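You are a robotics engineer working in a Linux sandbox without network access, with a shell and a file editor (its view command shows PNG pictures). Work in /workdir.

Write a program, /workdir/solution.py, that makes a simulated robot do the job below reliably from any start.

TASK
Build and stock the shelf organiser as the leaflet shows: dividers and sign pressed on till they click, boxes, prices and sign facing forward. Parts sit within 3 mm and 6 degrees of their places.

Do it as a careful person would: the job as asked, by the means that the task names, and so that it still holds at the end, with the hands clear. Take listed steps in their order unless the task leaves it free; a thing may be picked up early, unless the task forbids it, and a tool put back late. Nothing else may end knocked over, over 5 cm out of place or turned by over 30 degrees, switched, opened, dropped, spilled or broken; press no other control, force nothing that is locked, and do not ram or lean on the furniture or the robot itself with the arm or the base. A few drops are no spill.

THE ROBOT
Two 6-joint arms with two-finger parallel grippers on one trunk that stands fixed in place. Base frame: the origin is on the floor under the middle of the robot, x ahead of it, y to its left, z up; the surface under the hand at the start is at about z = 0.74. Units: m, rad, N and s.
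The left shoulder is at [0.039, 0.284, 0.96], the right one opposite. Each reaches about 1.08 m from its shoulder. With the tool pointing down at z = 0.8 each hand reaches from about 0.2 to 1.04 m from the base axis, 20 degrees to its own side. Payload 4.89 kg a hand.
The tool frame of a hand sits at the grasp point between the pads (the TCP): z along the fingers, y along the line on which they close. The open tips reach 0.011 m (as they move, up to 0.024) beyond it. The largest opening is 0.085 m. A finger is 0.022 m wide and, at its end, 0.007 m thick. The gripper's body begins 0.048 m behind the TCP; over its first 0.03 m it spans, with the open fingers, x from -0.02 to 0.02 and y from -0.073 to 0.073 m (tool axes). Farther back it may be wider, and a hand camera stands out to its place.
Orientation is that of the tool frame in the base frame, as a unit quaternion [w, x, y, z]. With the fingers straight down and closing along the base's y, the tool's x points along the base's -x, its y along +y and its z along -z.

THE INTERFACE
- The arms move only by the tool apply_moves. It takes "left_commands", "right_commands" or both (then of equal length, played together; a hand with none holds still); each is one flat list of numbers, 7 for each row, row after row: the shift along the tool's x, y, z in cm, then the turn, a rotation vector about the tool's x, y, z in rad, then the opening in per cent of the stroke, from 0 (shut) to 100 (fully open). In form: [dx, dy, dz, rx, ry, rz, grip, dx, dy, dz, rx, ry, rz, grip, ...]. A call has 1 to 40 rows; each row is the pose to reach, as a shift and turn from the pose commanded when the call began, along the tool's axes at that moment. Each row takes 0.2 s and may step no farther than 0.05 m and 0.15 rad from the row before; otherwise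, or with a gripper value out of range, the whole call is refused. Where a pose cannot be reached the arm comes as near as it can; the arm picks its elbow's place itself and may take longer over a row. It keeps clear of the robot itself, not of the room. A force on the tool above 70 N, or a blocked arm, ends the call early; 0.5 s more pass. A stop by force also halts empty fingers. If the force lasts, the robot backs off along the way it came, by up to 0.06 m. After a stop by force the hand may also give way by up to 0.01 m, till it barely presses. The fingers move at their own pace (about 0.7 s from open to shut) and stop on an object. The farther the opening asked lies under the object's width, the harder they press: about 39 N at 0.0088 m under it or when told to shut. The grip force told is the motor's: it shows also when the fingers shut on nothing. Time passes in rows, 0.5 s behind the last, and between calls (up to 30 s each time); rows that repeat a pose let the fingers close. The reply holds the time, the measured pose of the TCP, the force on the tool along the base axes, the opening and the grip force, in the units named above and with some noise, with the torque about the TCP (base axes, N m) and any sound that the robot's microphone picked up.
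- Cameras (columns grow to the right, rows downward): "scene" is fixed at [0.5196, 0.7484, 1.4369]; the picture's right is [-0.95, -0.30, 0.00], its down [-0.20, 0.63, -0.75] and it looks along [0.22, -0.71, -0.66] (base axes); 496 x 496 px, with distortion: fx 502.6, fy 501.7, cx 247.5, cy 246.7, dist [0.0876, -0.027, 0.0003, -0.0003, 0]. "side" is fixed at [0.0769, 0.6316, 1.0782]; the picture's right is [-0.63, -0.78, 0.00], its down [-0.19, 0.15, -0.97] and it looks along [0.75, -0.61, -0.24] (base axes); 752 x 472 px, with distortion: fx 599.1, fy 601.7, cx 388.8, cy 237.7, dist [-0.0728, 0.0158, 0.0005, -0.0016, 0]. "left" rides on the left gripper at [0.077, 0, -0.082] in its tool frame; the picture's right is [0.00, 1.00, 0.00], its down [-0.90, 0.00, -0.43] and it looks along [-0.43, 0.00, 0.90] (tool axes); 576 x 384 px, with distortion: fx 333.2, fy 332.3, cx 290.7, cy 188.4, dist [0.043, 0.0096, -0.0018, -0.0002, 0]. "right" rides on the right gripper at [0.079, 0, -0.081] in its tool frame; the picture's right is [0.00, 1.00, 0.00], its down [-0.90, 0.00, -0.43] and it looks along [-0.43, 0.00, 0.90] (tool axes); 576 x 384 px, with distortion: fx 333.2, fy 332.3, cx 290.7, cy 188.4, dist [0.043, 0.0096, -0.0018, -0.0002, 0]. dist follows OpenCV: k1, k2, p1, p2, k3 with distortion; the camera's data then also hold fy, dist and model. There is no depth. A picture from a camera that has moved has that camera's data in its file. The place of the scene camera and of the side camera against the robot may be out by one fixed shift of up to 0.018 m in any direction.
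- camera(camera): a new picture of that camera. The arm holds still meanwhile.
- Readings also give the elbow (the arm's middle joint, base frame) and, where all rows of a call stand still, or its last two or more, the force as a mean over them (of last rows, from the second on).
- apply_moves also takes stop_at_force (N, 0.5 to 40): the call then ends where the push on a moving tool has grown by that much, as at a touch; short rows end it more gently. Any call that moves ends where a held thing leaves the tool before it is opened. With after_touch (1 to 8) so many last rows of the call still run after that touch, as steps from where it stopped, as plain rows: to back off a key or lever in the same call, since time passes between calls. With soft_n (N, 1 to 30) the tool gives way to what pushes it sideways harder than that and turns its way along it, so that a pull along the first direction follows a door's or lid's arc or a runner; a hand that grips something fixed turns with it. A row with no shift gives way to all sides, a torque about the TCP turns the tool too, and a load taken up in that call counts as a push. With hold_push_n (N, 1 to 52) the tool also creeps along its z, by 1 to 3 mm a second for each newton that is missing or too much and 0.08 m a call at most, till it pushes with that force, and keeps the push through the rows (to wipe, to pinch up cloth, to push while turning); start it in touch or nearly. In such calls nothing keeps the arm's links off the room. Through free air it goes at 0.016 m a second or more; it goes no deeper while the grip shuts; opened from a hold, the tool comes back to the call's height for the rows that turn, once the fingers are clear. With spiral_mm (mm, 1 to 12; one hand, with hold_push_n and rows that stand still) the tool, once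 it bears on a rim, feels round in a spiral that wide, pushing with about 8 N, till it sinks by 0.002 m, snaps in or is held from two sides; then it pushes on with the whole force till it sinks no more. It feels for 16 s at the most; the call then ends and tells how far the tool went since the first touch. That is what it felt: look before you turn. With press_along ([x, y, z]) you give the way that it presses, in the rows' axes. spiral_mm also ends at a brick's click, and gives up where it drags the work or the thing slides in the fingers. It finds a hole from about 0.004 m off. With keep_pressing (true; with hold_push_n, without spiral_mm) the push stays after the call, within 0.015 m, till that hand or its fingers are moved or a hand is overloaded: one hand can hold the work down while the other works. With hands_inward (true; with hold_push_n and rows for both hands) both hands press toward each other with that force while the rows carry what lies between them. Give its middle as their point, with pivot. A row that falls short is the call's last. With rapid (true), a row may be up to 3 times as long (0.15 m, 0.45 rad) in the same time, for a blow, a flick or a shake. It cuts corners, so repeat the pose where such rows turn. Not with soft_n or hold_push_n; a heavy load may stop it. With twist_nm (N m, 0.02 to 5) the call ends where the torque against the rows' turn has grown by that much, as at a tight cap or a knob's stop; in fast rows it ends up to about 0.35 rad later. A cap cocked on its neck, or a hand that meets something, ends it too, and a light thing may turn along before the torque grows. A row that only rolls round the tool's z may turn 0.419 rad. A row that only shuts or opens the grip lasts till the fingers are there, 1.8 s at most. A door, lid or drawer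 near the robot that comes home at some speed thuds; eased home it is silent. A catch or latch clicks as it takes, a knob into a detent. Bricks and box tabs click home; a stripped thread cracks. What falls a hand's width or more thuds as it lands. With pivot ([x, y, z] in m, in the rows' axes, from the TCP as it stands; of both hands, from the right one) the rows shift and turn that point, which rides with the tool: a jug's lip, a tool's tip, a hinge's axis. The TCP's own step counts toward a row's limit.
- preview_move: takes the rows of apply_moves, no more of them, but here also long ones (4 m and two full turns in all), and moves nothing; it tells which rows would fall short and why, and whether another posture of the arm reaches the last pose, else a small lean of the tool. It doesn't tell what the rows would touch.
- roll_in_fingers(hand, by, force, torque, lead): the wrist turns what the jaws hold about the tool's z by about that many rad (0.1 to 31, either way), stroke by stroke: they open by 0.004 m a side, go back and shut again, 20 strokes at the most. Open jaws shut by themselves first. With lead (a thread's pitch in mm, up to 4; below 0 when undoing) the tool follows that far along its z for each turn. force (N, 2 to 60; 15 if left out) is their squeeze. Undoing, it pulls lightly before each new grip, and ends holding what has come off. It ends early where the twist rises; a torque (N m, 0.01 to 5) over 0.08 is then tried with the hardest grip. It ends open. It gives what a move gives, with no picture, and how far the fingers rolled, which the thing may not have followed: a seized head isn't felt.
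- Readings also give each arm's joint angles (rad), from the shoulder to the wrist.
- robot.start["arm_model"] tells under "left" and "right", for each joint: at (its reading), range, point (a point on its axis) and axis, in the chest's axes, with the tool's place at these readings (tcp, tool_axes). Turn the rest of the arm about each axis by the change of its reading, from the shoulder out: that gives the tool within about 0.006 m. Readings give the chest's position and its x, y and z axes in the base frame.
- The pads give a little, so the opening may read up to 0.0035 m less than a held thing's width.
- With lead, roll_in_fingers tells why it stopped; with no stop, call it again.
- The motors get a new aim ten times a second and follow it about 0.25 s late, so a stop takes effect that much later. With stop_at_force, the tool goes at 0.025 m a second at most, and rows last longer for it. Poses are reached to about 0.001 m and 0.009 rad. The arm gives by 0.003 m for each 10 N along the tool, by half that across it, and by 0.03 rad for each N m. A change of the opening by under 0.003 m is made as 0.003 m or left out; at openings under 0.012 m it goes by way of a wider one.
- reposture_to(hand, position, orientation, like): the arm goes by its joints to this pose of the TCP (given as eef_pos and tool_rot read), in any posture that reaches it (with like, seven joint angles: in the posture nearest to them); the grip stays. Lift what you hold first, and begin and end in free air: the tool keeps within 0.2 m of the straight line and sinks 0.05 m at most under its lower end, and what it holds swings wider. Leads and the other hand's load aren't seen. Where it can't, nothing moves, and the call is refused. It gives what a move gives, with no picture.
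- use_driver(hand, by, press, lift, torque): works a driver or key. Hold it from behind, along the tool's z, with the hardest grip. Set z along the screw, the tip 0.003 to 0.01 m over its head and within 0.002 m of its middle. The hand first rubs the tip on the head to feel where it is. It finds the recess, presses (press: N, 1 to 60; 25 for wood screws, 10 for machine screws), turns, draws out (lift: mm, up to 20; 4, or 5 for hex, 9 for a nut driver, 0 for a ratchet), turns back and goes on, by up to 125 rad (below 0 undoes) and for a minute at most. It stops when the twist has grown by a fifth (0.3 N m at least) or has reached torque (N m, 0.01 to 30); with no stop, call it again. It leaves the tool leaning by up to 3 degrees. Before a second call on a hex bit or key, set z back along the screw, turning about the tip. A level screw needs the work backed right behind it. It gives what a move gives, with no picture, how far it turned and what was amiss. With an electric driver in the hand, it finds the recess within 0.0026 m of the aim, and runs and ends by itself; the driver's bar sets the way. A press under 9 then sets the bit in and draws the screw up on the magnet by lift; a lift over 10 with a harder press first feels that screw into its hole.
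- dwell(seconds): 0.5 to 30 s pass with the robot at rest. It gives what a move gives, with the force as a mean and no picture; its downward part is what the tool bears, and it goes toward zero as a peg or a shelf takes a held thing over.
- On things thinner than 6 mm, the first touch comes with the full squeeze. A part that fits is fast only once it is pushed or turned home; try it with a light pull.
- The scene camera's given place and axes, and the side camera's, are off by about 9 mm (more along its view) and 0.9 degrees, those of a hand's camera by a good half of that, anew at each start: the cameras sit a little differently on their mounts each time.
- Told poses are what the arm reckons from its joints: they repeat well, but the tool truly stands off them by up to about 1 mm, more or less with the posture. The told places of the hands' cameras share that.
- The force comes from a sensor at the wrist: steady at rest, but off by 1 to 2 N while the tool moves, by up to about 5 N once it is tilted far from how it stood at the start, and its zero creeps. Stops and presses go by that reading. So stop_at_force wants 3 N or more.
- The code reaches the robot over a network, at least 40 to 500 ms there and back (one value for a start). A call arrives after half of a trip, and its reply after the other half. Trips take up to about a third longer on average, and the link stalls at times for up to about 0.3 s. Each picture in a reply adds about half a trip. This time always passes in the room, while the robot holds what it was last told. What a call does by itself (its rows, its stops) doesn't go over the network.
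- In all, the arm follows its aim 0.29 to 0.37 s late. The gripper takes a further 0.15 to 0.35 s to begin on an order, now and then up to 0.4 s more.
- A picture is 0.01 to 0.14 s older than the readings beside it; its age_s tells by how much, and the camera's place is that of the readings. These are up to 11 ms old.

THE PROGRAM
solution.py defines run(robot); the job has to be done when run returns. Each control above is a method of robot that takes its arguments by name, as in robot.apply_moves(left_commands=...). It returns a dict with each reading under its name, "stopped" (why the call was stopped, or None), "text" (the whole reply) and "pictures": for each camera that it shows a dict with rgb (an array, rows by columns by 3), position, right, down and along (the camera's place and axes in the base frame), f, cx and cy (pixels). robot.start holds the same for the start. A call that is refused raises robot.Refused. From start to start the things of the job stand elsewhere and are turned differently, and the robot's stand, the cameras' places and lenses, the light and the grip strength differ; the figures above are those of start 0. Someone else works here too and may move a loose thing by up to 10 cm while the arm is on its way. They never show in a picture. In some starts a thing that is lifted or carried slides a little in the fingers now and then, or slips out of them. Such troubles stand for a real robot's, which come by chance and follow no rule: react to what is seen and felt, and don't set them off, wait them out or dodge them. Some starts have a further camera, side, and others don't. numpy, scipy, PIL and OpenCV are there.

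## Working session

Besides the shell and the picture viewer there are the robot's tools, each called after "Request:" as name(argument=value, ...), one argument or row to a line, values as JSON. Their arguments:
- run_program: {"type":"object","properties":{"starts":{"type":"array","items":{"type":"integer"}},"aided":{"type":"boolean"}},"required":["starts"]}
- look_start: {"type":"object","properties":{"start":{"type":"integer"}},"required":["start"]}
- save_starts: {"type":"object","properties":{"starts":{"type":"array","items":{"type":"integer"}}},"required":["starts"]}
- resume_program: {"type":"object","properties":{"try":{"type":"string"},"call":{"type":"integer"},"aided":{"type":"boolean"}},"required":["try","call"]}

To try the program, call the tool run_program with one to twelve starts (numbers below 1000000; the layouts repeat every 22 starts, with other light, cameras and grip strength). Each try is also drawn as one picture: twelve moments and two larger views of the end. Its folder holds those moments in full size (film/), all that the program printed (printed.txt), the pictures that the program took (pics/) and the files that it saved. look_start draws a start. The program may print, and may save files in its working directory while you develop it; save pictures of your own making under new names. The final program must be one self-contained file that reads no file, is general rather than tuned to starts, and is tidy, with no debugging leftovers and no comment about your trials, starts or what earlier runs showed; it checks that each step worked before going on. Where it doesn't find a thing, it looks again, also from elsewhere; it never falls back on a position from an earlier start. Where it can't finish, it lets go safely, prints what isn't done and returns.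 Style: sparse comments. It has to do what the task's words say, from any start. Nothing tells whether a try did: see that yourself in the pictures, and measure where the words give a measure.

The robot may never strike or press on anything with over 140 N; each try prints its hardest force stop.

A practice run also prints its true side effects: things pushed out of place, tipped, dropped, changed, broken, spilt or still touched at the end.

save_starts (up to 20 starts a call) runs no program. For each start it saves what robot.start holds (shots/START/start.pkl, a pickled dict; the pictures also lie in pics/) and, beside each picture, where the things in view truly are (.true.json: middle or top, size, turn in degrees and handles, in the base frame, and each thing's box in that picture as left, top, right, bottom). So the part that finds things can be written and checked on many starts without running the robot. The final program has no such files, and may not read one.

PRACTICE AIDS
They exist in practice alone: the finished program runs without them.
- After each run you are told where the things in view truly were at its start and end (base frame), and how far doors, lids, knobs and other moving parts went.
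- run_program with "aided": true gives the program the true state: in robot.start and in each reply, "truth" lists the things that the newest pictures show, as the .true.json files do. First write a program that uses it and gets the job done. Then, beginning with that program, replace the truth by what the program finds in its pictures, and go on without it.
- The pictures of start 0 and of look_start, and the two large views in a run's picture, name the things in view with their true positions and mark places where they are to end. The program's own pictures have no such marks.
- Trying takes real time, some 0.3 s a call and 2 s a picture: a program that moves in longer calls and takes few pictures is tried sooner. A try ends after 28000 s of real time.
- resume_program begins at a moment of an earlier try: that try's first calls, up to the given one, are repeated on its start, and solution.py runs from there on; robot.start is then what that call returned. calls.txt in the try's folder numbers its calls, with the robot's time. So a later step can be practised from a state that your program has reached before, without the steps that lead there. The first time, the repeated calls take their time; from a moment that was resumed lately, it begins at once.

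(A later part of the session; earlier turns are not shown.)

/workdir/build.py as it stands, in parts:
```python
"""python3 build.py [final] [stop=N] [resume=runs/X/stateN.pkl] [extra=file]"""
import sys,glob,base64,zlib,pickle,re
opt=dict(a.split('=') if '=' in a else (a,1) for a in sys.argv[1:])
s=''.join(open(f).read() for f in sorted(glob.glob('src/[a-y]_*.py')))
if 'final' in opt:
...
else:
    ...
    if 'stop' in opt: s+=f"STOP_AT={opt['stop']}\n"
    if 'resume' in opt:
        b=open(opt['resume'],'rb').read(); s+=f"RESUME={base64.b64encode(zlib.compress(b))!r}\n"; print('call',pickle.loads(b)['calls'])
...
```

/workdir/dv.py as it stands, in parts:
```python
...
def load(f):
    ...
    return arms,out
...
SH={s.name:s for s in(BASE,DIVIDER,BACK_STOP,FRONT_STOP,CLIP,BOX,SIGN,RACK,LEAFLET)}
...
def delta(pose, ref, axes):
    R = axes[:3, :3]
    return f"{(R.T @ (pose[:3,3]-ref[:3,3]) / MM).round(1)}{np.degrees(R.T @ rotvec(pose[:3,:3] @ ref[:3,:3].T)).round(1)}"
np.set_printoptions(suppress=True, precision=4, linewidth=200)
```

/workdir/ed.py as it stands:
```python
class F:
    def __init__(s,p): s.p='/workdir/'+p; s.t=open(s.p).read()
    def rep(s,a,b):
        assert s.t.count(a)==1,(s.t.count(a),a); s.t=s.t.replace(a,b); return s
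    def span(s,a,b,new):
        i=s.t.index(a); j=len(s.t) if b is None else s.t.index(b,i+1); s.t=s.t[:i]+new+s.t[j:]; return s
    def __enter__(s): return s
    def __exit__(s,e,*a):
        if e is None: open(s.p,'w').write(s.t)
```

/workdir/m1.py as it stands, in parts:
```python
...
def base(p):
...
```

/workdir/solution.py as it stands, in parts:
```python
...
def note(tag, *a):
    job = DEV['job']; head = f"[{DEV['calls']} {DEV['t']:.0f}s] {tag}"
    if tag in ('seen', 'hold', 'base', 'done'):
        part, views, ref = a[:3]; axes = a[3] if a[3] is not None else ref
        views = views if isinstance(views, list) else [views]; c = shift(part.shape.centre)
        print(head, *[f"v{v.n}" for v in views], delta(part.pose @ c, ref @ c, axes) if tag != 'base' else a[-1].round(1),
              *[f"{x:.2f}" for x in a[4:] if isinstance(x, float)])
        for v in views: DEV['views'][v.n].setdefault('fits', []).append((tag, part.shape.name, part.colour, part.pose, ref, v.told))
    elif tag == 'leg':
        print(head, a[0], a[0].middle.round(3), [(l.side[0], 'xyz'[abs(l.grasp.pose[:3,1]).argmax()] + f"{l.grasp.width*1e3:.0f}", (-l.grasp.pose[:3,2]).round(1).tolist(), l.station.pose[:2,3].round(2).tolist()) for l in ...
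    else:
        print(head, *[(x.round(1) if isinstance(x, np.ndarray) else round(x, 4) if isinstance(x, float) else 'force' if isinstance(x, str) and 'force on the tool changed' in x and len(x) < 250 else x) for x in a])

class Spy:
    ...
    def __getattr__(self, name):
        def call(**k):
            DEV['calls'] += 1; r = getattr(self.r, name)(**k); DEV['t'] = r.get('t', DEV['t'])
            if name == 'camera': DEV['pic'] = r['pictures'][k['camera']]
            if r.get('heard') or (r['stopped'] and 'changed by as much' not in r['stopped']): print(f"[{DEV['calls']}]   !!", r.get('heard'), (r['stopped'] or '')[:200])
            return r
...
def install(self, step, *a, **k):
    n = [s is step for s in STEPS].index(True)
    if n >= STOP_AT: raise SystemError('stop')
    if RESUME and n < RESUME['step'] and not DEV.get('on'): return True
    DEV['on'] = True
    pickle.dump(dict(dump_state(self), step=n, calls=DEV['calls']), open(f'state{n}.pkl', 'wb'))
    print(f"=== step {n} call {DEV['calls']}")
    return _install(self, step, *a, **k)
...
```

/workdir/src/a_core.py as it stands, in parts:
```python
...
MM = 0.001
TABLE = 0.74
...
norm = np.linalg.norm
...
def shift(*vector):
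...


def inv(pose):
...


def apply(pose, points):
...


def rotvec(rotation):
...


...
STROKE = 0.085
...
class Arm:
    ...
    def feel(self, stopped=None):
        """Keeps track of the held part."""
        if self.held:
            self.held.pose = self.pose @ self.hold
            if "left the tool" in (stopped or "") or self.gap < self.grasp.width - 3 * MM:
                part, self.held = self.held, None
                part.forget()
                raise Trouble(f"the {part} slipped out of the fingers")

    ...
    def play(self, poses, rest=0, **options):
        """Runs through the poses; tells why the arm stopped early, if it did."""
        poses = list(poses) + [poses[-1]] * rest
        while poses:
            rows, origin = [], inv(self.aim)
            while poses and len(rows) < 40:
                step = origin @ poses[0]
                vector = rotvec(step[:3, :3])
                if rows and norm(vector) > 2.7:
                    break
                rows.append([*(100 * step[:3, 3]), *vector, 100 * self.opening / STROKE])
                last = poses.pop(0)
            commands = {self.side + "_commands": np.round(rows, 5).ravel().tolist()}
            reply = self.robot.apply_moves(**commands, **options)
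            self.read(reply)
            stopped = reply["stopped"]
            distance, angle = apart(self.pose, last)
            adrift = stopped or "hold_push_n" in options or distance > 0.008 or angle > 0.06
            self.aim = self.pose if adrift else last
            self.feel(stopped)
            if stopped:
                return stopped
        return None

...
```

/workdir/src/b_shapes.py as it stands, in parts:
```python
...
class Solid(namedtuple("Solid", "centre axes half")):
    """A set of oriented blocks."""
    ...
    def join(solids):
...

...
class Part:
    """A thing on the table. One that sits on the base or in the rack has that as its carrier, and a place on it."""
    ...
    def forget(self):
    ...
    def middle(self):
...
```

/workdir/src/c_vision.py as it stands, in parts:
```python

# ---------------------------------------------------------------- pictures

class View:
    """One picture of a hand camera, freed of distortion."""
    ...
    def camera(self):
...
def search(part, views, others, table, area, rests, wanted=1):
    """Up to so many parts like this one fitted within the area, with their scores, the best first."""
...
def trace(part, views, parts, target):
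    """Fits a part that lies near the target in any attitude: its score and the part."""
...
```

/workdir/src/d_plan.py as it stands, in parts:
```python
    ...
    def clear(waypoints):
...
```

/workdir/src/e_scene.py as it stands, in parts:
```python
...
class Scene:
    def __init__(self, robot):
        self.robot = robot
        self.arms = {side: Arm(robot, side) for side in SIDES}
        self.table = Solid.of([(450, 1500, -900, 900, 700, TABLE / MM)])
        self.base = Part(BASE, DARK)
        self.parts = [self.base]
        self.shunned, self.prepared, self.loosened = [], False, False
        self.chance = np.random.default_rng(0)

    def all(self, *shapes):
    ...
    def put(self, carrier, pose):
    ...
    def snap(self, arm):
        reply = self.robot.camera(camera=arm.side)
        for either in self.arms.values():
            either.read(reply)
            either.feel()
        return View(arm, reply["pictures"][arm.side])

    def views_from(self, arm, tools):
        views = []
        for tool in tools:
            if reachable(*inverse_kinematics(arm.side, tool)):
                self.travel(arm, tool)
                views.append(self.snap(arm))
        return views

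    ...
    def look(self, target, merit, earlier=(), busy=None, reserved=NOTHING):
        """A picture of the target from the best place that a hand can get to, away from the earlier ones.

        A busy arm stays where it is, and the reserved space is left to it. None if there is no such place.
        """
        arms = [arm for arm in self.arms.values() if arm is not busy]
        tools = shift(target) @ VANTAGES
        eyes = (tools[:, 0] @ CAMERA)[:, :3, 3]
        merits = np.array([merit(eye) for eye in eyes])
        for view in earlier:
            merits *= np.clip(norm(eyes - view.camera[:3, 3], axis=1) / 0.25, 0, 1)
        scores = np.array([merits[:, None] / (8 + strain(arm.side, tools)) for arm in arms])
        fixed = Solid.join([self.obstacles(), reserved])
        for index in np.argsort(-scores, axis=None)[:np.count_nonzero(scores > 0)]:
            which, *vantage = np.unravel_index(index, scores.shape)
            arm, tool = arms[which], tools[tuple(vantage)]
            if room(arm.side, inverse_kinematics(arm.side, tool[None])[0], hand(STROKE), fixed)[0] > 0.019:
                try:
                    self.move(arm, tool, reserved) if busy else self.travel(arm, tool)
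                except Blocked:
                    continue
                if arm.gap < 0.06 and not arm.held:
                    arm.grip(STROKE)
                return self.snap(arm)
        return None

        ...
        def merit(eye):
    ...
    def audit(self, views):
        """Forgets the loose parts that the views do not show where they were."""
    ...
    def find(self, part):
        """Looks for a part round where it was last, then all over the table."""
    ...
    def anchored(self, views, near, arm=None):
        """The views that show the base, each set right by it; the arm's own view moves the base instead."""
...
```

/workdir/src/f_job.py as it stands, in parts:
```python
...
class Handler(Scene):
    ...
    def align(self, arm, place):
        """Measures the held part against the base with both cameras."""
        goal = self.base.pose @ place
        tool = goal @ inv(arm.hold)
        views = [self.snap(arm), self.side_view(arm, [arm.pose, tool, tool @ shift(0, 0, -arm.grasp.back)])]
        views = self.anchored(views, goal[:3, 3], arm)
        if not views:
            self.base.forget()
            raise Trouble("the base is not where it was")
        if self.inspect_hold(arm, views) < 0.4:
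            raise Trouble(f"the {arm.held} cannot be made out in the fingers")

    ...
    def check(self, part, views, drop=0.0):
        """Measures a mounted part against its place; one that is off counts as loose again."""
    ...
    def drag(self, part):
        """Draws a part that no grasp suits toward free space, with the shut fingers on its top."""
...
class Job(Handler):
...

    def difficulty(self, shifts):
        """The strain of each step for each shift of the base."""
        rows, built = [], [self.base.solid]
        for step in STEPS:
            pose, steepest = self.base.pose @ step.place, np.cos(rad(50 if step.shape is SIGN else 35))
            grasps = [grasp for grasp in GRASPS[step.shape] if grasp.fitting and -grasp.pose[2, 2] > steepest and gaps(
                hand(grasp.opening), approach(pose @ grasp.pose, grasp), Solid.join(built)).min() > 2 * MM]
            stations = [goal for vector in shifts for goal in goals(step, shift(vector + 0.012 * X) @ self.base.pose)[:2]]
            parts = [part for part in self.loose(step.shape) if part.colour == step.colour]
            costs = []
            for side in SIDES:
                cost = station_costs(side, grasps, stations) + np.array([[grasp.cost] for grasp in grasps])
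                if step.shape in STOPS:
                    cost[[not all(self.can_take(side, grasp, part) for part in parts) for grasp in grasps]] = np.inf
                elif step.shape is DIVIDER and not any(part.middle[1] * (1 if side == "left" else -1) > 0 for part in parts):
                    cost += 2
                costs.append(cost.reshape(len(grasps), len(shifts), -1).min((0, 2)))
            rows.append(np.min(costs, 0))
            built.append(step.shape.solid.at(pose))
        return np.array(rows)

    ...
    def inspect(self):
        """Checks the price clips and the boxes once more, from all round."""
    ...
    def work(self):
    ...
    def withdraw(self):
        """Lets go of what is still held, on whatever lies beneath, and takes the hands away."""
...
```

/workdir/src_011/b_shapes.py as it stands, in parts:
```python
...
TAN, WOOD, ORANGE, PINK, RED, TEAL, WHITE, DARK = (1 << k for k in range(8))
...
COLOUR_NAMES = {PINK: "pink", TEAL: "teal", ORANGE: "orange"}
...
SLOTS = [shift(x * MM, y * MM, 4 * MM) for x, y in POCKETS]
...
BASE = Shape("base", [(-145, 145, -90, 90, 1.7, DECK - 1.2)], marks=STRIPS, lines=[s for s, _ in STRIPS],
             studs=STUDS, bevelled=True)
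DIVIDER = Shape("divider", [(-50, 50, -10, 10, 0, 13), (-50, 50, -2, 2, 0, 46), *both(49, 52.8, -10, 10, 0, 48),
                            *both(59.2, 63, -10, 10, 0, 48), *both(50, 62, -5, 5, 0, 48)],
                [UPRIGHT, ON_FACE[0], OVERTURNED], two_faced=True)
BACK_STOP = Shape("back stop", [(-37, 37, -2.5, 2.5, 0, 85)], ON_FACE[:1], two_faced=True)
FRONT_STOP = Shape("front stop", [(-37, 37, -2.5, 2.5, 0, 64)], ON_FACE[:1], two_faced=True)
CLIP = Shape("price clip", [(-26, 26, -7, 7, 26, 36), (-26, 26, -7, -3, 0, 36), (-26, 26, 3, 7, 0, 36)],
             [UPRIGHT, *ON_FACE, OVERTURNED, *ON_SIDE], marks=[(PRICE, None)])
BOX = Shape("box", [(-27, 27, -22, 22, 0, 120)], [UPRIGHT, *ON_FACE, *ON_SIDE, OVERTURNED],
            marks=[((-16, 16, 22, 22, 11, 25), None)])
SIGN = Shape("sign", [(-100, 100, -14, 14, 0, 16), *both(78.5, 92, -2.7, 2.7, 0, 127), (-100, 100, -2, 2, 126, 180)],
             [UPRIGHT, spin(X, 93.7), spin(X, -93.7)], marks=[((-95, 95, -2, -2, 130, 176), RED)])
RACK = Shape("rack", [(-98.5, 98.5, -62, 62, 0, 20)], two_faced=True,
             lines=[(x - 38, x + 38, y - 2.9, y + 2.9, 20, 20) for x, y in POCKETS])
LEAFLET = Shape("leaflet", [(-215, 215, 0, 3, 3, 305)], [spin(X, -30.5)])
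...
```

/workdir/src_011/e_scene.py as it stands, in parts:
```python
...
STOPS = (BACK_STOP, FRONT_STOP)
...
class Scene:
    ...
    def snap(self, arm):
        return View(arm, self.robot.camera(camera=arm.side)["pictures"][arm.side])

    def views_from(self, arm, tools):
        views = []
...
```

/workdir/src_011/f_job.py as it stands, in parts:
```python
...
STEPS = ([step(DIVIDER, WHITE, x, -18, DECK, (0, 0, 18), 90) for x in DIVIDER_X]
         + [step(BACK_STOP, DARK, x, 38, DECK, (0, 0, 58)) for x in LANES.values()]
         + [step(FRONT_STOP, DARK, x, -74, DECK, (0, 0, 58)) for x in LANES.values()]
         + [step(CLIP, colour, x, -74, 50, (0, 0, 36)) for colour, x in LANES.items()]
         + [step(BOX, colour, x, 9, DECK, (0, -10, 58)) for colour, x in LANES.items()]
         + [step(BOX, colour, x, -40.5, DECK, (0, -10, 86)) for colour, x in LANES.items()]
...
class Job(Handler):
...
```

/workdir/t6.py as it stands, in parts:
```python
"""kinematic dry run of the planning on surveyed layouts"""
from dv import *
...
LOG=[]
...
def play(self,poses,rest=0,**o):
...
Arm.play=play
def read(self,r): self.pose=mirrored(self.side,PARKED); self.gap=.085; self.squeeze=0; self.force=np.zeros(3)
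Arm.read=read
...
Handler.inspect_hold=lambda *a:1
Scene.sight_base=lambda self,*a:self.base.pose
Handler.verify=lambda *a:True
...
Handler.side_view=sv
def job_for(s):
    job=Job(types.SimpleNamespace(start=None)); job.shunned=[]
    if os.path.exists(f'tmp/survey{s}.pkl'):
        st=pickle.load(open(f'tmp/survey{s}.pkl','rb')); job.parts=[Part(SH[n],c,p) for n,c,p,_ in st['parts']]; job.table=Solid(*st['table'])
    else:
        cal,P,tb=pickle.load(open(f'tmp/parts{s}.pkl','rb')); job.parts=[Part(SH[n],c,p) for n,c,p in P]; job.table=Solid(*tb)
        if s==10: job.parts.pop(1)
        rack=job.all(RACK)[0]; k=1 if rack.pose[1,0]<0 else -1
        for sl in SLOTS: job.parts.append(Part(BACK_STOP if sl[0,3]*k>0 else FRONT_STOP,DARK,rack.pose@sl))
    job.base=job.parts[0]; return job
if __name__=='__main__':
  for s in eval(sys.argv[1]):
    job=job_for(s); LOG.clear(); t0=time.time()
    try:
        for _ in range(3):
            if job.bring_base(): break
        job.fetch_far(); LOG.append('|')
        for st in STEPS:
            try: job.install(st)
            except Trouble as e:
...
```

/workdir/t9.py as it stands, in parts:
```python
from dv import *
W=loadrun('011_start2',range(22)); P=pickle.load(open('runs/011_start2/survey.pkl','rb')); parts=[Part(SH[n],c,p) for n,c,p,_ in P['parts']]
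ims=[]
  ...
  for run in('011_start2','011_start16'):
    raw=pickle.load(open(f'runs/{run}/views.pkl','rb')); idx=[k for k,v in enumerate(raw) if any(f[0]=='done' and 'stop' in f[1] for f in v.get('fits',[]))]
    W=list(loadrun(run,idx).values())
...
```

```bash
cd /workdir && cat > src/z_dev.py <<'E'


# ---------------------------------------------------------------- dev hooks
import pickle, time, traceback, base64, zlib
DEV = dict(job=None, calls=0, n=0, views=[], t=0, truth=[], told=set(), steps=set(), drops={})
SHAPES = {s.name: s for s in (BASE, DIVIDER, BACK_STOP, FRONT_STOP, CLIP, BOX, SIGN, RACK, LEAFLET)}
np.set_printoptions(suppress=True, precision=4, linewidth=200)

def dump_state(job):
    return dict(parts=[(p.shape.name, p.colour, p.pose, p.place) for p in job.parts], table=tuple(job.table),
                more=[(p.carrier and job.parts.index(p.carrier), p.last, p.taken_at, p.unsure) for p in job.parts],
                arms={k: (a.mount, a.tint, a.opening, a.aim) for k, a in job.arms.items()})

def load_state(job, st):
    job.parts = [Part(SHAPES[n], c, pose) for n, c, pose, _ in st['parts']]
    for p, (_, _, _, place), (c, last, at, unsure) in zip(job.parts, st['parts'], st['more']):
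        p.carrier, p.last, p.taken_at, p.unsure = None if c is None else job.parts[c], last, at, unsure
        p.place = next((s.place for s in STEPS if place is not None and np.allclose(s.place, place)), place)
    job.base = job.parts[0]; job.table = Solid(*st['table']); job.prepared = st.get('prepared', False)
    for k, a in job.arms.items(): a.mount, a.tint, a.opening, a.aim = st['arms'][k]

def delta(pose, ref, axes):
    R = axes[:3, :3]
    return f"{(R.T @ (pose[:3,3]-ref[:3,3]) / MM).round(1)}{np.degrees(R.T @ rotvec(pose[:3,:3] @ ref[:3,:3].T)).round(1)}"

def kin(t, p):
    return p.shape.name in t['name'] and COLOUR_NAMES.get(p.colour, '') in t['name']

def true_error(part):
    ts = [t for t in DEV['truth'] if kin(t, part)]; b = [t for t in DEV['truth'] if 'base' in t['name']]
    if not ts or not b or part.place is None: return ''
    t = min(ts, key=lambda t: norm(np.array(t['centre']) - part.middle)); B = DEV['job'].base.pose
    e = B[:3, :3].T @ (np.array(t['centre']) - np.r_[b[0]['centre'][:2], TABLE]) - apply(part.place, part.shape.centre)
    return f"TRUE {(e / MM).round(1)} yaw {(t['yaw'] - b[0]['yaw'] + 180) % 360 - 180} tilt {t['tilt']}"

def note(tag, *a):
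    job = DEV['job']; head = f"[{DEV['calls']} {DEV['t']:.0f}s] {tag}"
    if tag == 'found':
        part, views, target, score = a
        print(head, *[f"v{v.n}" for v in views], part, part and part.middle.round(3), part and part.pose[2, :3].round(2), f"{score:.2f}")
        for v in views if part else (): DEV['views'][v.n].setdefault('fits', []).append((tag, part.shape.name, part.colour, part.pose, part.pose, v.told))
    elif tag in ('seen', 'hold', 'base', 'done', 'audit'):
        part, views, ref = a[:3]; axes = a[3] if a[3] is not None else ref
        views = views if isinstance(views, list) else [views]; c = shift(part.shape.centre)
        print(head, *[f"v{v.n}" for v in views], delta(part.pose @ c, ref @ c, axes) if tag != 'base' else a[-1].round(1),
              *[f"{x:.2f}" for x in a[4:] if isinstance(x, float)], f"{part} {true_error(a[4])}" if tag in ('done', 'audit') else '')
        for v in views: DEV['views'][v.n].setdefault('fits', []).append((tag, part.shape.name, part.colour, part.pose, ref, v.told))
    elif tag == 'leg':
        print(head, a[0], a[0].middle.round(3), [(l.side[0], 'xyz'[abs(l.grasp.pose[:3,1]).argmax()] + f"{l.grasp.width*1e3:.0f}", (-l.grasp.pose[:3,2]).round(1).tolist(), l.station.pose[:2,3].round(2).tolist(), l.station.drop) for l in a[1]])
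    else:
        print(head, *[(x.round(1) if isinstance(x, np.ndarray) else round(x, 4) if isinstance(x, float) else 'force' if isinstance(x, str) and 'force on the tool changed' in x and len(x) < 250 else x) for x in a])

class Spy:
    def __init__(self, robot): self.r = robot; self.start = robot.start; self.Refused = robot.Refused
    def __getattr__(self, name):
        def call(**k):
            DEV['calls'] += 1; r = getattr(self.r, name)(**k); DEV['t'] = r.get('t', DEV['t'])
            if name == 'camera':
                DEV['pic'] = r['pictures'][k['camera']]; T = r.get('truth') or []; DEV['truth'] = T = T['things'] if isinstance(T, dict) else T
                job = DEV['job']
                for t in T if DEV.get('surveyed') else ():
                    c = np.array(t['centre']); ps = [p for p in job.parts if kin(t, p)]; key = (t['name'], *(c * 100).round())
                    if ps and all(p.pose is None or norm(p.middle - c) > 0.008 for p in ps) and key not in DEV['told']:
                        DEV['told'].add(key); print(f"[{DEV['calls']}]   ??", t['name'], t['centre'], t['yaw'], 'tilt', t['tilt'], 'known' if all(p.pose is not None for p in ps) else 'lost')
            if r.get('heard') or (r['stopped'] and 'changed by as much' not in r['stopped']): print(f"[{DEV['calls']}]   !!", r.get('heard'), (r['stopped'] or '')[:110])
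            return r
        return call

_snap = Scene.snap
def snap(self, arm):
    v = _snap(self, arm); p = dict(DEV['pic']); p['png'] = cv2.imencode('.png', p.pop('rgb'))[1]
    v.n = len(DEV['views']); DEV['views'].append(dict(side=arm.side, tag=str(v.n), pic=p, tool=arm.pose, gap=arm.gap, state=dump_state(self), truth=DEV['truth']))
    return v
Scene.snap = snap

_init = Scene.__init__
def init(self, robot):
    _init(self, robot); DEV['job'] = self
Scene.__init__ = init

_advance = Job.advance
def advance(self, step):
    n = STEPS.index(step)
    if n >= STOP_AT: raise SystemError('stop')
    if n not in DEV['steps']:
        DEV['steps'].add(n); DEV['n'] = n
        pickle.dump(dict(dump_state(self), step=n, calls=DEV['calls'], prepared=True), open(f'state{n}.pkl', 'wb'))
        print(f"=== step {n} call {DEV['calls']}")
    return _advance(self, step)
Job.advance = advance

_survey = Scene.survey
def survey(self):
    _survey(self); DEV['surveyed'] = True; pickle.dump(dict(dump_state(self), calls=DEV['calls']), open('survey.pkl', 'wb'))
Scene.survey = survey

_follow = Arm.follow
def follow(self, waypoints, rest=2):
    n = DEV['n']
    if self.held and DEV['steps'] and n in DROPS and n not in DEV['drops']:
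        rng = np.random.default_rng([n, int(abs(DEV['job'].base.pose[1, 3]) * 1e5)]); DEV['drops'][n] = True; rows = []
        self.play = lambda poses, rest: rows.extend(poses); _follow(self, waypoints); del self.play
        k = min(len(rows) - 1, int(rng.uniform(*DROP_SPAN) * len(rows))); part = self.held; out = []
        if k > 30: self.play(rows[:k - 30]); rows = rows[k - 30:]; k = 30
        for i, pose in enumerate(rows[:k + 4]):
            s = inv(self.aim) @ pose; out += [*(100 * s[:3, 3]), *rotvec(s[:3, :3]), 0 if self.opening == 0 and i < k else 100 * min(STROKE, self.opening if i < k else self.grasp.width + 0.012) / STROKE]
        self.read(self.robot.apply_moves(**{self.side + '_commands': np.round(out, 5).tolist()})); self.aim = self.pose
        self.opening = min(STROKE, self.grasp.width + 0.012); print(f"[{DEV['calls']}] INJECTED drop of {part} at", (self.pose @ self.hold)[:3, 3].round(3))
        self.feel('left the tool')
    return _follow(self, waypoints, rest)
Arm.follow = follow
RESUME, STOP_AT, DROPS, DROP_SPAN = None, 99, (), (0, 0.7)
_run = run
def run(robot):
    global RESUME
    if RESUME:
        RESUME = pickle.loads(zlib.decompress(base64.b64decode(RESUME))); DEV['calls'] = RESUME['calls']; DEV['surveyed'] = True
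        Scene.survey = lambda self: load_state(self, RESUME)
    t0 = time.process_time(); import sys; out = sys.stdout; sys.stdout = open('log.txt', 'w', buffering=1)
    try: _run(Spy(robot))
    except BaseException: print(traceback.format_exc()[-900:])
    print('cpu', round(time.process_time() - t0), 'calls', DEV['calls'], 'views', len(DEV['views']), 't', DEV['t'])
    pickle.dump(DEV['views'], open('views.pkl', 'wb')); sys.stdout = out
    print(''.join([l for l in open('log.txt') if not l.startswith(('[', '===', ' '))][-3:])[-300:])
E
python3 - <<'E'
from ed import F
with F('build.py') as f:
    f.rep("    if 'resume' in opt:","    if 'drops' in opt: s+=f\"DROPS={opt['drops']}\\n\"\n    if 'resume' in opt:")
with F('t6.py') as f:
    f.rep("self.gap=.085; self.squeeze=0; self.force=np.zeros(3)","self.gap=.085")
    f.span("Scene.sight_base=","_sv=",'''Scene.anchor=lambda self,*a:self.base.pose
Handler.check=lambda *a:True
def _find(self,p): LOG.append('find'); self.put(p,p.last)
Scene.find=_find
''')
    f.span("def job_for(s):",None,'''def job_for(s):
    job=Job(types.SimpleNamespace(start=None,Refused=KeyError))
    if os.path.exists(f'tmp/survey{s}.pkl'):
        st=pickle.load(open(f'tmp/survey{s}.pkl','rb')); job.parts=[Part(SH[n],CLEAR if n=='front stop' else c,p) for n,c,p,_ in st['parts']]; job.table=Solid(*st['table'])
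    else:
        cal,P,tb=pickle.load(open(f'tmp/parts{s}.pkl','rb')); job.parts=[Part(SH[n],c,p) for n,c,p in P]; job.table=Solid(*tb)
        if s==10: job.parts.pop(1)
        rack=job.all(RACK)[0]; k=1 if rack.pose[1,0]<0 else -1
        for sl in SLOTS: job.parts.append(Part(BACK_STOP,DARK,rack.pose@sl) if sl[0,3]*k>0 else Part(FRONT_STOP,CLEAR,rack.pose@sl))
    rack=job.all(RACK)[0]
    for p in job.all(*STOPS): p.carrier,p.place=rack,inv(rack.pose)@p.pose
    job.base=job.parts[0]; return job
if __name__=='__main__':
  for s in eval(sys.argv[1]):
    job=job_for(s); LOG.clear(); t0=time.time()
    try: job.work(); job.withdraw()
    except Exception: LOG.insert(0,'FAIL '+traceback.format_exc()[-400:])
    __builtins__.print(s,f'cpu {time.time()-t0:.0f} sim {sum(a.rows for a in job.arms.values())*.2:.0f}',' '.join(LOG)[:600])
''')
E
python3 build.py && python3 t6.py '[2,14,16]'
```

```text
2 cpu 11 sim 927 FAIL LE + 0.3, views)])
                           ~~~~~~~~~^^^^^^^^^^^^^^^^^^^^^^^^^^^^^^^^^^^^^^^^^^^^^^^^^^^^^^^^^^^^^^^^^^^^^^
  File "src/e_scene.py", line 103, in look
    merits *= np.clip(norm(eyes - view.camera[:3, 3], axis=1) / 0.25, 0, 1)
numpy._core._exceptions._UFuncOutputCastingError: Cannot cast ufunc 'multiply' output from dtype('float64') to dtype('bool') with casting rule 'same_kind'
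 D2.3/6 di:l30 di:l60 di:l0 di:l60 di:l0 di:l60 di:l0 di:l60 di:l15 ba:l0 ba:l15 ba:l30 fr:l0 fr:l0 fr:l0 pr:r45 pr:l15 pr:l0 pr:r0 bo:r30 bo:r15 bo:r15 bo:r30 bo:r0 bo:r15 bo:r0 si:r40 si:l45
14 cpu 13 sim 860 FAIL LE + 0.3, views)])
                           ~~~~~~~~~^^^^^^^^^^^^^^^^^^^^^^^^^^^^^^^^^^^^^^^^^^^^^^^^^^^^^^^^^^^^^^^^^^^^^^
  File "src/e_scene.py", line 103, in look
    merits *= np.clip(norm(eyes - view.camera[:3, 3], axis=1) / 0.25, 0, 1)
numpy._core._exceptions._UFuncOutputCastingError: Cannot cast ufunc 'multiply' output from dtype('float64') to dtype('bool') with casting rule 'same_kind'
 D30.0/187 PULL[-160.   20.]['teal box'] bo:l0 find D0.8/2 di:l15 di:l15 di:l60 di:l0 di:l60 di:l0 di:l60 di:l0 ba:l15 ba:l0 ba:l0 fr:l0 fr:l0 fr:l0 pr:r15 pr:r30 pr:l15 bo:r0 si:r40 pr:r15 bo:r3
16 cpu 12 sim 942 FAIL LE + 0.3, views)])
                           ~~~~~~~~~^^^^^^^^^^^^^^^^^^^^^^^^^^^^^^^^^^^^^^^^^^^^^^^^^^^^^^^^^^^^^^^^^^^^^^
  File "src/e_scene.py", line 103, in look
    merits *= np.clip(norm(eyes - view.camera[:3, 3], axis=1) / 0.25, 0, 1)
numpy._core._exceptions._UFuncOutputCastingError: Cannot cast ufunc 'multiply' output from dtype('float64') to dtype('bool') with casting rule 'same_kind'
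 D30.0/66 PULL[-20. -20.][] find D1.6/7 di:l15 di:l60 di:l0 di:l60 di:l0 di:l60 di:l0 ba:l0 ba:l0 ba:l0 fr:l30 fr:l15 fr:l15 pr:r30 pr:r15 pr:l15 pr:r0 pr:l15 bo:r15 bo:r15 bo:l0 si:r40 bo:r55 bo
```

```bash
cd /workdir && python3 - <<'E'
from ed import F
with F('src/e_scene.py') as f:
    f.rep("merits = np.array([merit(eye) for eye in eyes])","merits = np.array([merit(eye) for eye in eyes], float)")
E
python3 t6.py '[2]' | cut -c1-80; python3 build.py
```

```text
2 cpu 13 sim 966 D2.3/6 di:l30 di:l60 di:l0 di:l60 di:l0 di:l60 di:l0 di:l60 di:
```

Request:
run_program(
  starts=[12,13,15,17],
  aided=true,
)

```text
start 12: the program ran to its end; ended at 10 s after 4 calls; force stops 0; side effects: none; picture: runs/012_start12/film.png
truly, at the start (base frame, m): shelf organiser base middle [0.827, -0.02, 0.75], turned -101.0 degrees; clear front stop middle [0.671, 0.342, 0.776], turned -84.0 degrees; clear front stop middle [0.716, 0.346, 0.776], turned -84.0 degrees; clear front stop middle [0.761, 0.35, 0.776], turned -84.0 degrees; grey back stop middle [0.683, 0.238, 0.786], turned -84.0 degrees; grey back stop middle [0.728, 0.243, 0.786], turned -84.0 degrees; grey back stop middle [0.773, 0.247, 0.786], turned -84.0 degrees; pink rose mask box middle [1.003, -0.058, 0.8], turned -90.0 degrees; pink rose mask box middle [0.687, -0.355, 0.8], turned -99.0 degrees; pink price clip middle [0.713, -0.548, 0.758], turned -160.0 degrees; teal sea spray box middle [0.95, -0.492, 0.8], turned 9.0 degrees; teal sea spray box middle [0.857, -0.231, 0.8], turned 85.0 degrees; teal price clip middle [0.659, -0.155, 0.758], turned -146.0 degrees; orange ginger tonic box middle [0.793, -0.377, 0.8], turned 3.0 degrees; orange ginger tonic box middle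 [0.854, -0.508, 0.8], turned -119.0 degrees; orange price clip middle [0.777, -0.275, 0.758], turned -15.0 degrees
truly, at the end (base frame, m): shelf organiser base middle [0.827, -0.02, 0.75], turned -101.0 degrees; clear front stop middle [0.671, 0.342, 0.776], turned -84.0 degrees; clear front stop middle [0.716, 0.346, 0.776], turned -84.0 degrees; clear front stop middle [0.761, 0.35, 0.776], turned -84.0 degrees; grey back stop middle [0.683, 0.238, 0.786], turned -84.0 degrees; grey back stop middle [0.728, 0.243, 0.786], turned -84.0 degrees; grey back stop middle [0.773, 0.247, 0.786], turned -84.0 degrees; pink rose mask box middle [1.003, -0.058, 0.8], turned -90.0 degrees; pink rose mask box middle [0.687, -0.355, 0.8], turned -99.0 degrees; pink price clip middle [0.713, -0.548, 0.758], turned -160.0 degrees; teal sea spray box middle [0.95, -0.492, 0.8], turned 9.0 degrees; teal sea spray box middle [0.857, -0.231, 0.8], turned 85.0 degrees; teal price clip middle [0.659, -0.155, 0.758], turned -146.0 degrees; orange ginger tonic box middle [0.793, -0.377, 0.8], turned 3.0 degrees; orange ginger tonic box middle [0.854, -0.508, 0.8], turned -119.0 degrees; orange price clip middle [0.777, -0.275, 0.758], turned -15.0 degrees
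KeyError: 'left_tool_rot'

cpu 0 calls 4 views 0 t 9.9

start 13: the program ran to its end; ended at 9 s after 4 calls; force stops 0; side effects: none; picture: runs/012_start13/film.png
truly, at the start (base frame, m): shelf organiser base middle [0.888, -0.047, 0.75], turned 97.0 degrees; clear front stop middle [0.675, 0.318, 0.776], turned -91.0 degrees; clear front stop middle [0.72, 0.317, 0.776], turned -91.0 degrees; clear front stop middle [0.765, 0.316, 0.776], turned -91.0 degrees; grey back stop middle [0.674, 0.214, 0.786], turned -91.0 degrees; grey back stop middle [0.719, 0.213, 0.786], turned -91.0 degrees; grey back stop middle [0.764, 0.212, 0.786], turned -91.0 degrees; pink rose mask box middle [0.814, -0.396, 0.8], turned -120.0 degrees; pink rose mask box middle [0.683, -0.415, 0.8], turned -63.0 degrees; pink price clip middle [0.661, -0.267, 0.758], turned 108.0 degrees; teal sea spray box middle [0.91, -0.256, 0.8], turned -81.0 degrees; teal sea spray box middle [0.729, -0.167, 0.8], turned 112.0 degrees; teal price clip middle [0.645, -0.11, 0.758], turned 168.0 degrees; orange ginger tonic box middle [0.708, -0.035, 0.8], turned 80.0 degrees; orange ginger tonic box middle [0.954, -0.446, 0.8], turned 66.0 degrees; orange price clip middle [0.711, -0.516, 0.758], turned 178.0 degrees
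truly, at the end (base frame, m): shelf organiser base middle [0.888, -0.047, 0.75], turned 97.0 degrees; clear front stop middle [0.675, 0.318, 0.776], turned -91.0 degrees; clear front stop middle [0.72, 0.317, 0.776], turned -91.0 degrees; clear front stop middle [0.765, 0.316, 0.776], turned -91.0 degrees; grey back stop middle [0.674, 0.214, 0.786], turned -91.0 degrees; grey back stop middle [0.719, 0.213, 0.786], turned -91.0 degrees; grey back stop middle [0.764, 0.212, 0.786], turned -91.0 degrees; pink rose mask box middle [0.814, -0.396, 0.8], turned -120.0 degrees; pink rose mask box middle [0.683, -0.415, 0.8], turned -63.0 degrees; pink price clip middle [0.661, -0.267, 0.758], turned 108.0 degrees; teal sea spray box middle [0.91, -0.256, 0.8], turned -81.0 degrees; teal sea spray box middle [0.729, -0.167, 0.8], turned 112.0 degrees; teal price clip middle [0.645, -0.11, 0.758], turned 168.0 degrees; orange ginger tonic box middle [0.708, -0.035, 0.8], turned 80.0 degrees; orange ginger tonic box middle [0.954, -0.446, 0.8], turned 66.0 degrees; orange price clip middle [0.711, -0.516, 0.758], turned 178.0 degrees
KeyError: 'left_tool_rot'

cpu 0 calls 4 views 0 t 8.7

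start 15: the program ran to its end; ended at 9 s after 4 calls; force stops 0; side effects: none; picture: runs/012_start15/film.png
truly, at the start (base frame, m): shelf organiser base middle [0.859, 0.094, 0.75], turned -98.0 degrees; clear front stop middle [0.665, 0.446, 0.776], turned -96.0 degrees; clear front stop middle [0.709, 0.441, 0.776], turned -96.0 degrees; clear front stop middle [0.754, 0.436, 0.776], turned -96.0 degrees; grey back stop middle [0.655, 0.342, 0.786], turned -96.0 degrees; grey back stop middle [0.7, 0.337, 0.786], turned -96.0 degrees; grey back stop middle [0.745, 0.333, 0.786], turned -96.0 degrees; pink rose mask box middle [0.695, 0.21, 0.8], turned 149.0 degrees; pink rose mask box middle [0.655, -0.01, 0.8], turned 65.0 degrees; pink price clip middle [0.668, -0.391, 0.758], turned 9.0 degrees; teal sea spray box middle [0.771, -0.216, 0.8], turned -128.0 degrees; teal sea spray box middle [1.013, 0.046, 0.8], turned -8.0 degrees; teal price clip middle [0.66, -0.129, 0.758], turned 51.0 degrees; orange ginger tonic box middle [0.827, -0.317, 0.8], turned -179.0 degrees; orange ginger tonic box middle [0.699, -0.325, 0.8], turned 177.0 degrees; orange price clip middle [0.659, 0.074, 0.758], turned 7.0 degrees
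truly, at the end (base frame, m): shelf organiser base middle [0.859, 0.094, 0.75], turned -98.0 degrees; clear front stop middle [0.665, 0.446, 0.776], turned -96.0 degrees; clear front stop middle [0.709, 0.441, 0.776], turned -96.0 degrees; clear front stop middle [0.754, 0.436, 0.776], turned -96.0 degrees; grey back stop middle [0.655, 0.342, 0.786], turned -96.0 degrees; grey back stop middle [0.7, 0.337, 0.786], turned -96.0 degrees; grey back stop middle [0.745, 0.333, 0.786], turned -96.0 degrees; pink rose mask box middle [0.695, 0.21, 0.8], turned 149.0 degrees; pink rose mask box middle [0.655, -0.01, 0.8], turned 65.0 degrees; pink price clip middle [0.668, -0.391, 0.758], turned 9.0 degrees; teal sea spray box middle [0.771, -0.216, 0.8], turned -128.0 degrees; teal sea spray box middle [1.013, 0.046, 0.8], turned -8.0 degrees; teal price clip middle [0.66, -0.129, 0.758], turned 51.0 degrees; orange ginger tonic box middle [0.827, -0.317, 0.8], turned -179.0 degrees; orange ginger tonic box middle [0.699, -0.325, 0.8], turned 177.0 degrees; orange price clip middle [0.659, 0.074, 0.758], turned 7.0 degrees
KeyError: 'left_tool_rot'

cpu 0 calls 4 views 0 t 9.1

start 17: the program ran to its end; ended at 10 s after 4 calls; force stops 0; side effects: none; picture: runs/012_start17/film.png
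truly, at the start (base frame, m): shelf organiser base middle [0.875, 0.107, 0.75], turned -15.0 degrees; clear front stop middle [0.712, 0.504, 0.776], turned -90.0 degrees; clear front stop middle [0.757, 0.504, 0.776], turned -90.0 degrees; clear front stop middle [0.802, 0.504, 0.776], turned -90.0 degrees; grey back stop middle [0.713, 0.4, 0.786], turned -90.0 degrees; grey back stop middle [0.758, 0.4, 0.786], turned -90.0 degrees; grey back stop middle [0.803, 0.4, 0.786], turned -90.0 degrees; pink rose mask box middle [0.668, -0.226, 0.8], turned -160.0 degrees; pink rose mask box middle [0.953, -0.344, 0.8], turned -132.0 degrees; pink price clip middle [0.649, -0.018, 0.758], turned -92.0 degrees; teal sea spray box middle [1.02, -0.147, 0.8], turned 4.0 degrees; teal sea spray box middle [0.735, -0.123, 0.8], turned 122.0 degrees; teal price clip middle [0.666, 0.08, 0.758], turned 151.0 degrees; orange ginger tonic box middle [0.704, -0.349, 0.8], turned 13.0 degrees; orange ginger tonic box middle [0.758, -0.223, 0.8], turned -118.0 degrees; orange price clip middle [0.891, -0.209, 0.758], turned -42.0 degrees
truly, at the end (base frame, m): shelf organiser base middle [0.875, 0.107, 0.75], turned -15.0 degrees; clear front stop middle [0.712, 0.504, 0.776], turned -90.0 degrees; clear front stop middle [0.757, 0.504, 0.776], turned -90.0 degrees; clear front stop middle [0.802, 0.504, 0.776], turned -90.0 degrees; grey back stop middle [0.713, 0.4, 0.786], turned -90.0 degrees; grey back stop middle [0.758, 0.4, 0.786], turned -90.0 degrees; grey back stop middle [0.803, 0.4, 0.786], turned -90.0 degrees; pink rose mask box middle [0.668, -0.226, 0.8], turned -160.0 degrees; pink rose mask box middle [0.953, -0.344, 0.8], turned -132.0 degrees; pink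 price clip middle [0.649, -0.018, 0.758], turned -92.0 degrees; teal sea spray box middle [1.02, -0.147, 0.8], turned 4.0 degrees; teal sea spray box middle [0.735, -0.123, 0.8], turned 122.0 degrees; teal price clip middle [0.666, 0.08, 0.758], turned 151.0 degrees; orange ginger tonic box middle [0.704, -0.349, 0.8], turned 13.0 degrees; orange ginger tonic box middle [0.758, -0.223, 0.8], turned -118.0 degrees; orange price clip middle [0.891, -0.209, 0.758], turned -42.0 degrees
KeyError: 'left_tool_rot'

cpu 0 calls 4 views 0 t 10.1
```

```bash
cd /workdir && python3 - <<'E'
from ed import F
with F('src/e_scene.py') as f:
    f.span("        reply = self.robot.camera","    def views_from",'''        return View(arm, self.robot.camera(camera=arm.side)["pictures"][arm.side])

''')
with F('src/f_job.py') as f:
    f.rep('''        views = self.anchored(views, goal[:3, 3], arm)
''','''        arm.play([arm.aim])
        views = self.anchored(views, goal[:3, 3], arm)
''')
E
python3 build.py; cat > lg.py <<'E'
"""lg.py runglob [full]: short digest of logs"""
import sys,glob,re
for d in sorted(glob.glob(f'runs/{sys.argv[1]}')):
    L=open(d+'/log.txt').read().split('\n'); print('##',d); step=''
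    E=[]
    for l in L:
        if l.startswith('==='): step=l.split()[2]; continue
        m=re.search(r'done .*?(\[.*?\])(\[.*?\]) ([\d.]+) (.*?) TRUE (\[.*?\])',l)
        if m: E.append((step,m[4],m[1],m[5],m[3]))
        t=l.split('] ',1)[-1].split()[:1]
        odd=False
        if t==['lower']: odd=float(re.findall(r'-?[\d.]+',l.rsplit('[',1)[1])[2])>4.5
        if t==['hold']:
            v=[float(x) for x in re.findall(r'-?[\d.]+',l[l.index('[',5):])]; odd=(max(map(abs,v[:6]))>3.5 and v[6]>.6)
        if odd or t and t[0] not in('base','seen','grip','hold','down','lower','press','done','leg','difficulty','audit') and 'snap' not in l: print(f's{step}',l[:int(sys.argv[2]) if len(sys.argv)>2 else 150])
    import numpy as np
    P=lambda s:np.array(s.strip('[]').split(),float)
    if E:
        big=[f"s{s} {n} seen{a} true{b}" for s,n,a,b,c in E if np.hypot(*P(b)[:2])>1.8]
        print('   err rms true',np.sqrt(np.mean([P(e[3])**2 for e in E],0)).round(1),'seen-true',np.sqrt(np.mean([(P(e[2])-P(e[3]))**2 for e in E],0)).round(1),big[:6])
E
```

```text
(no output)
```

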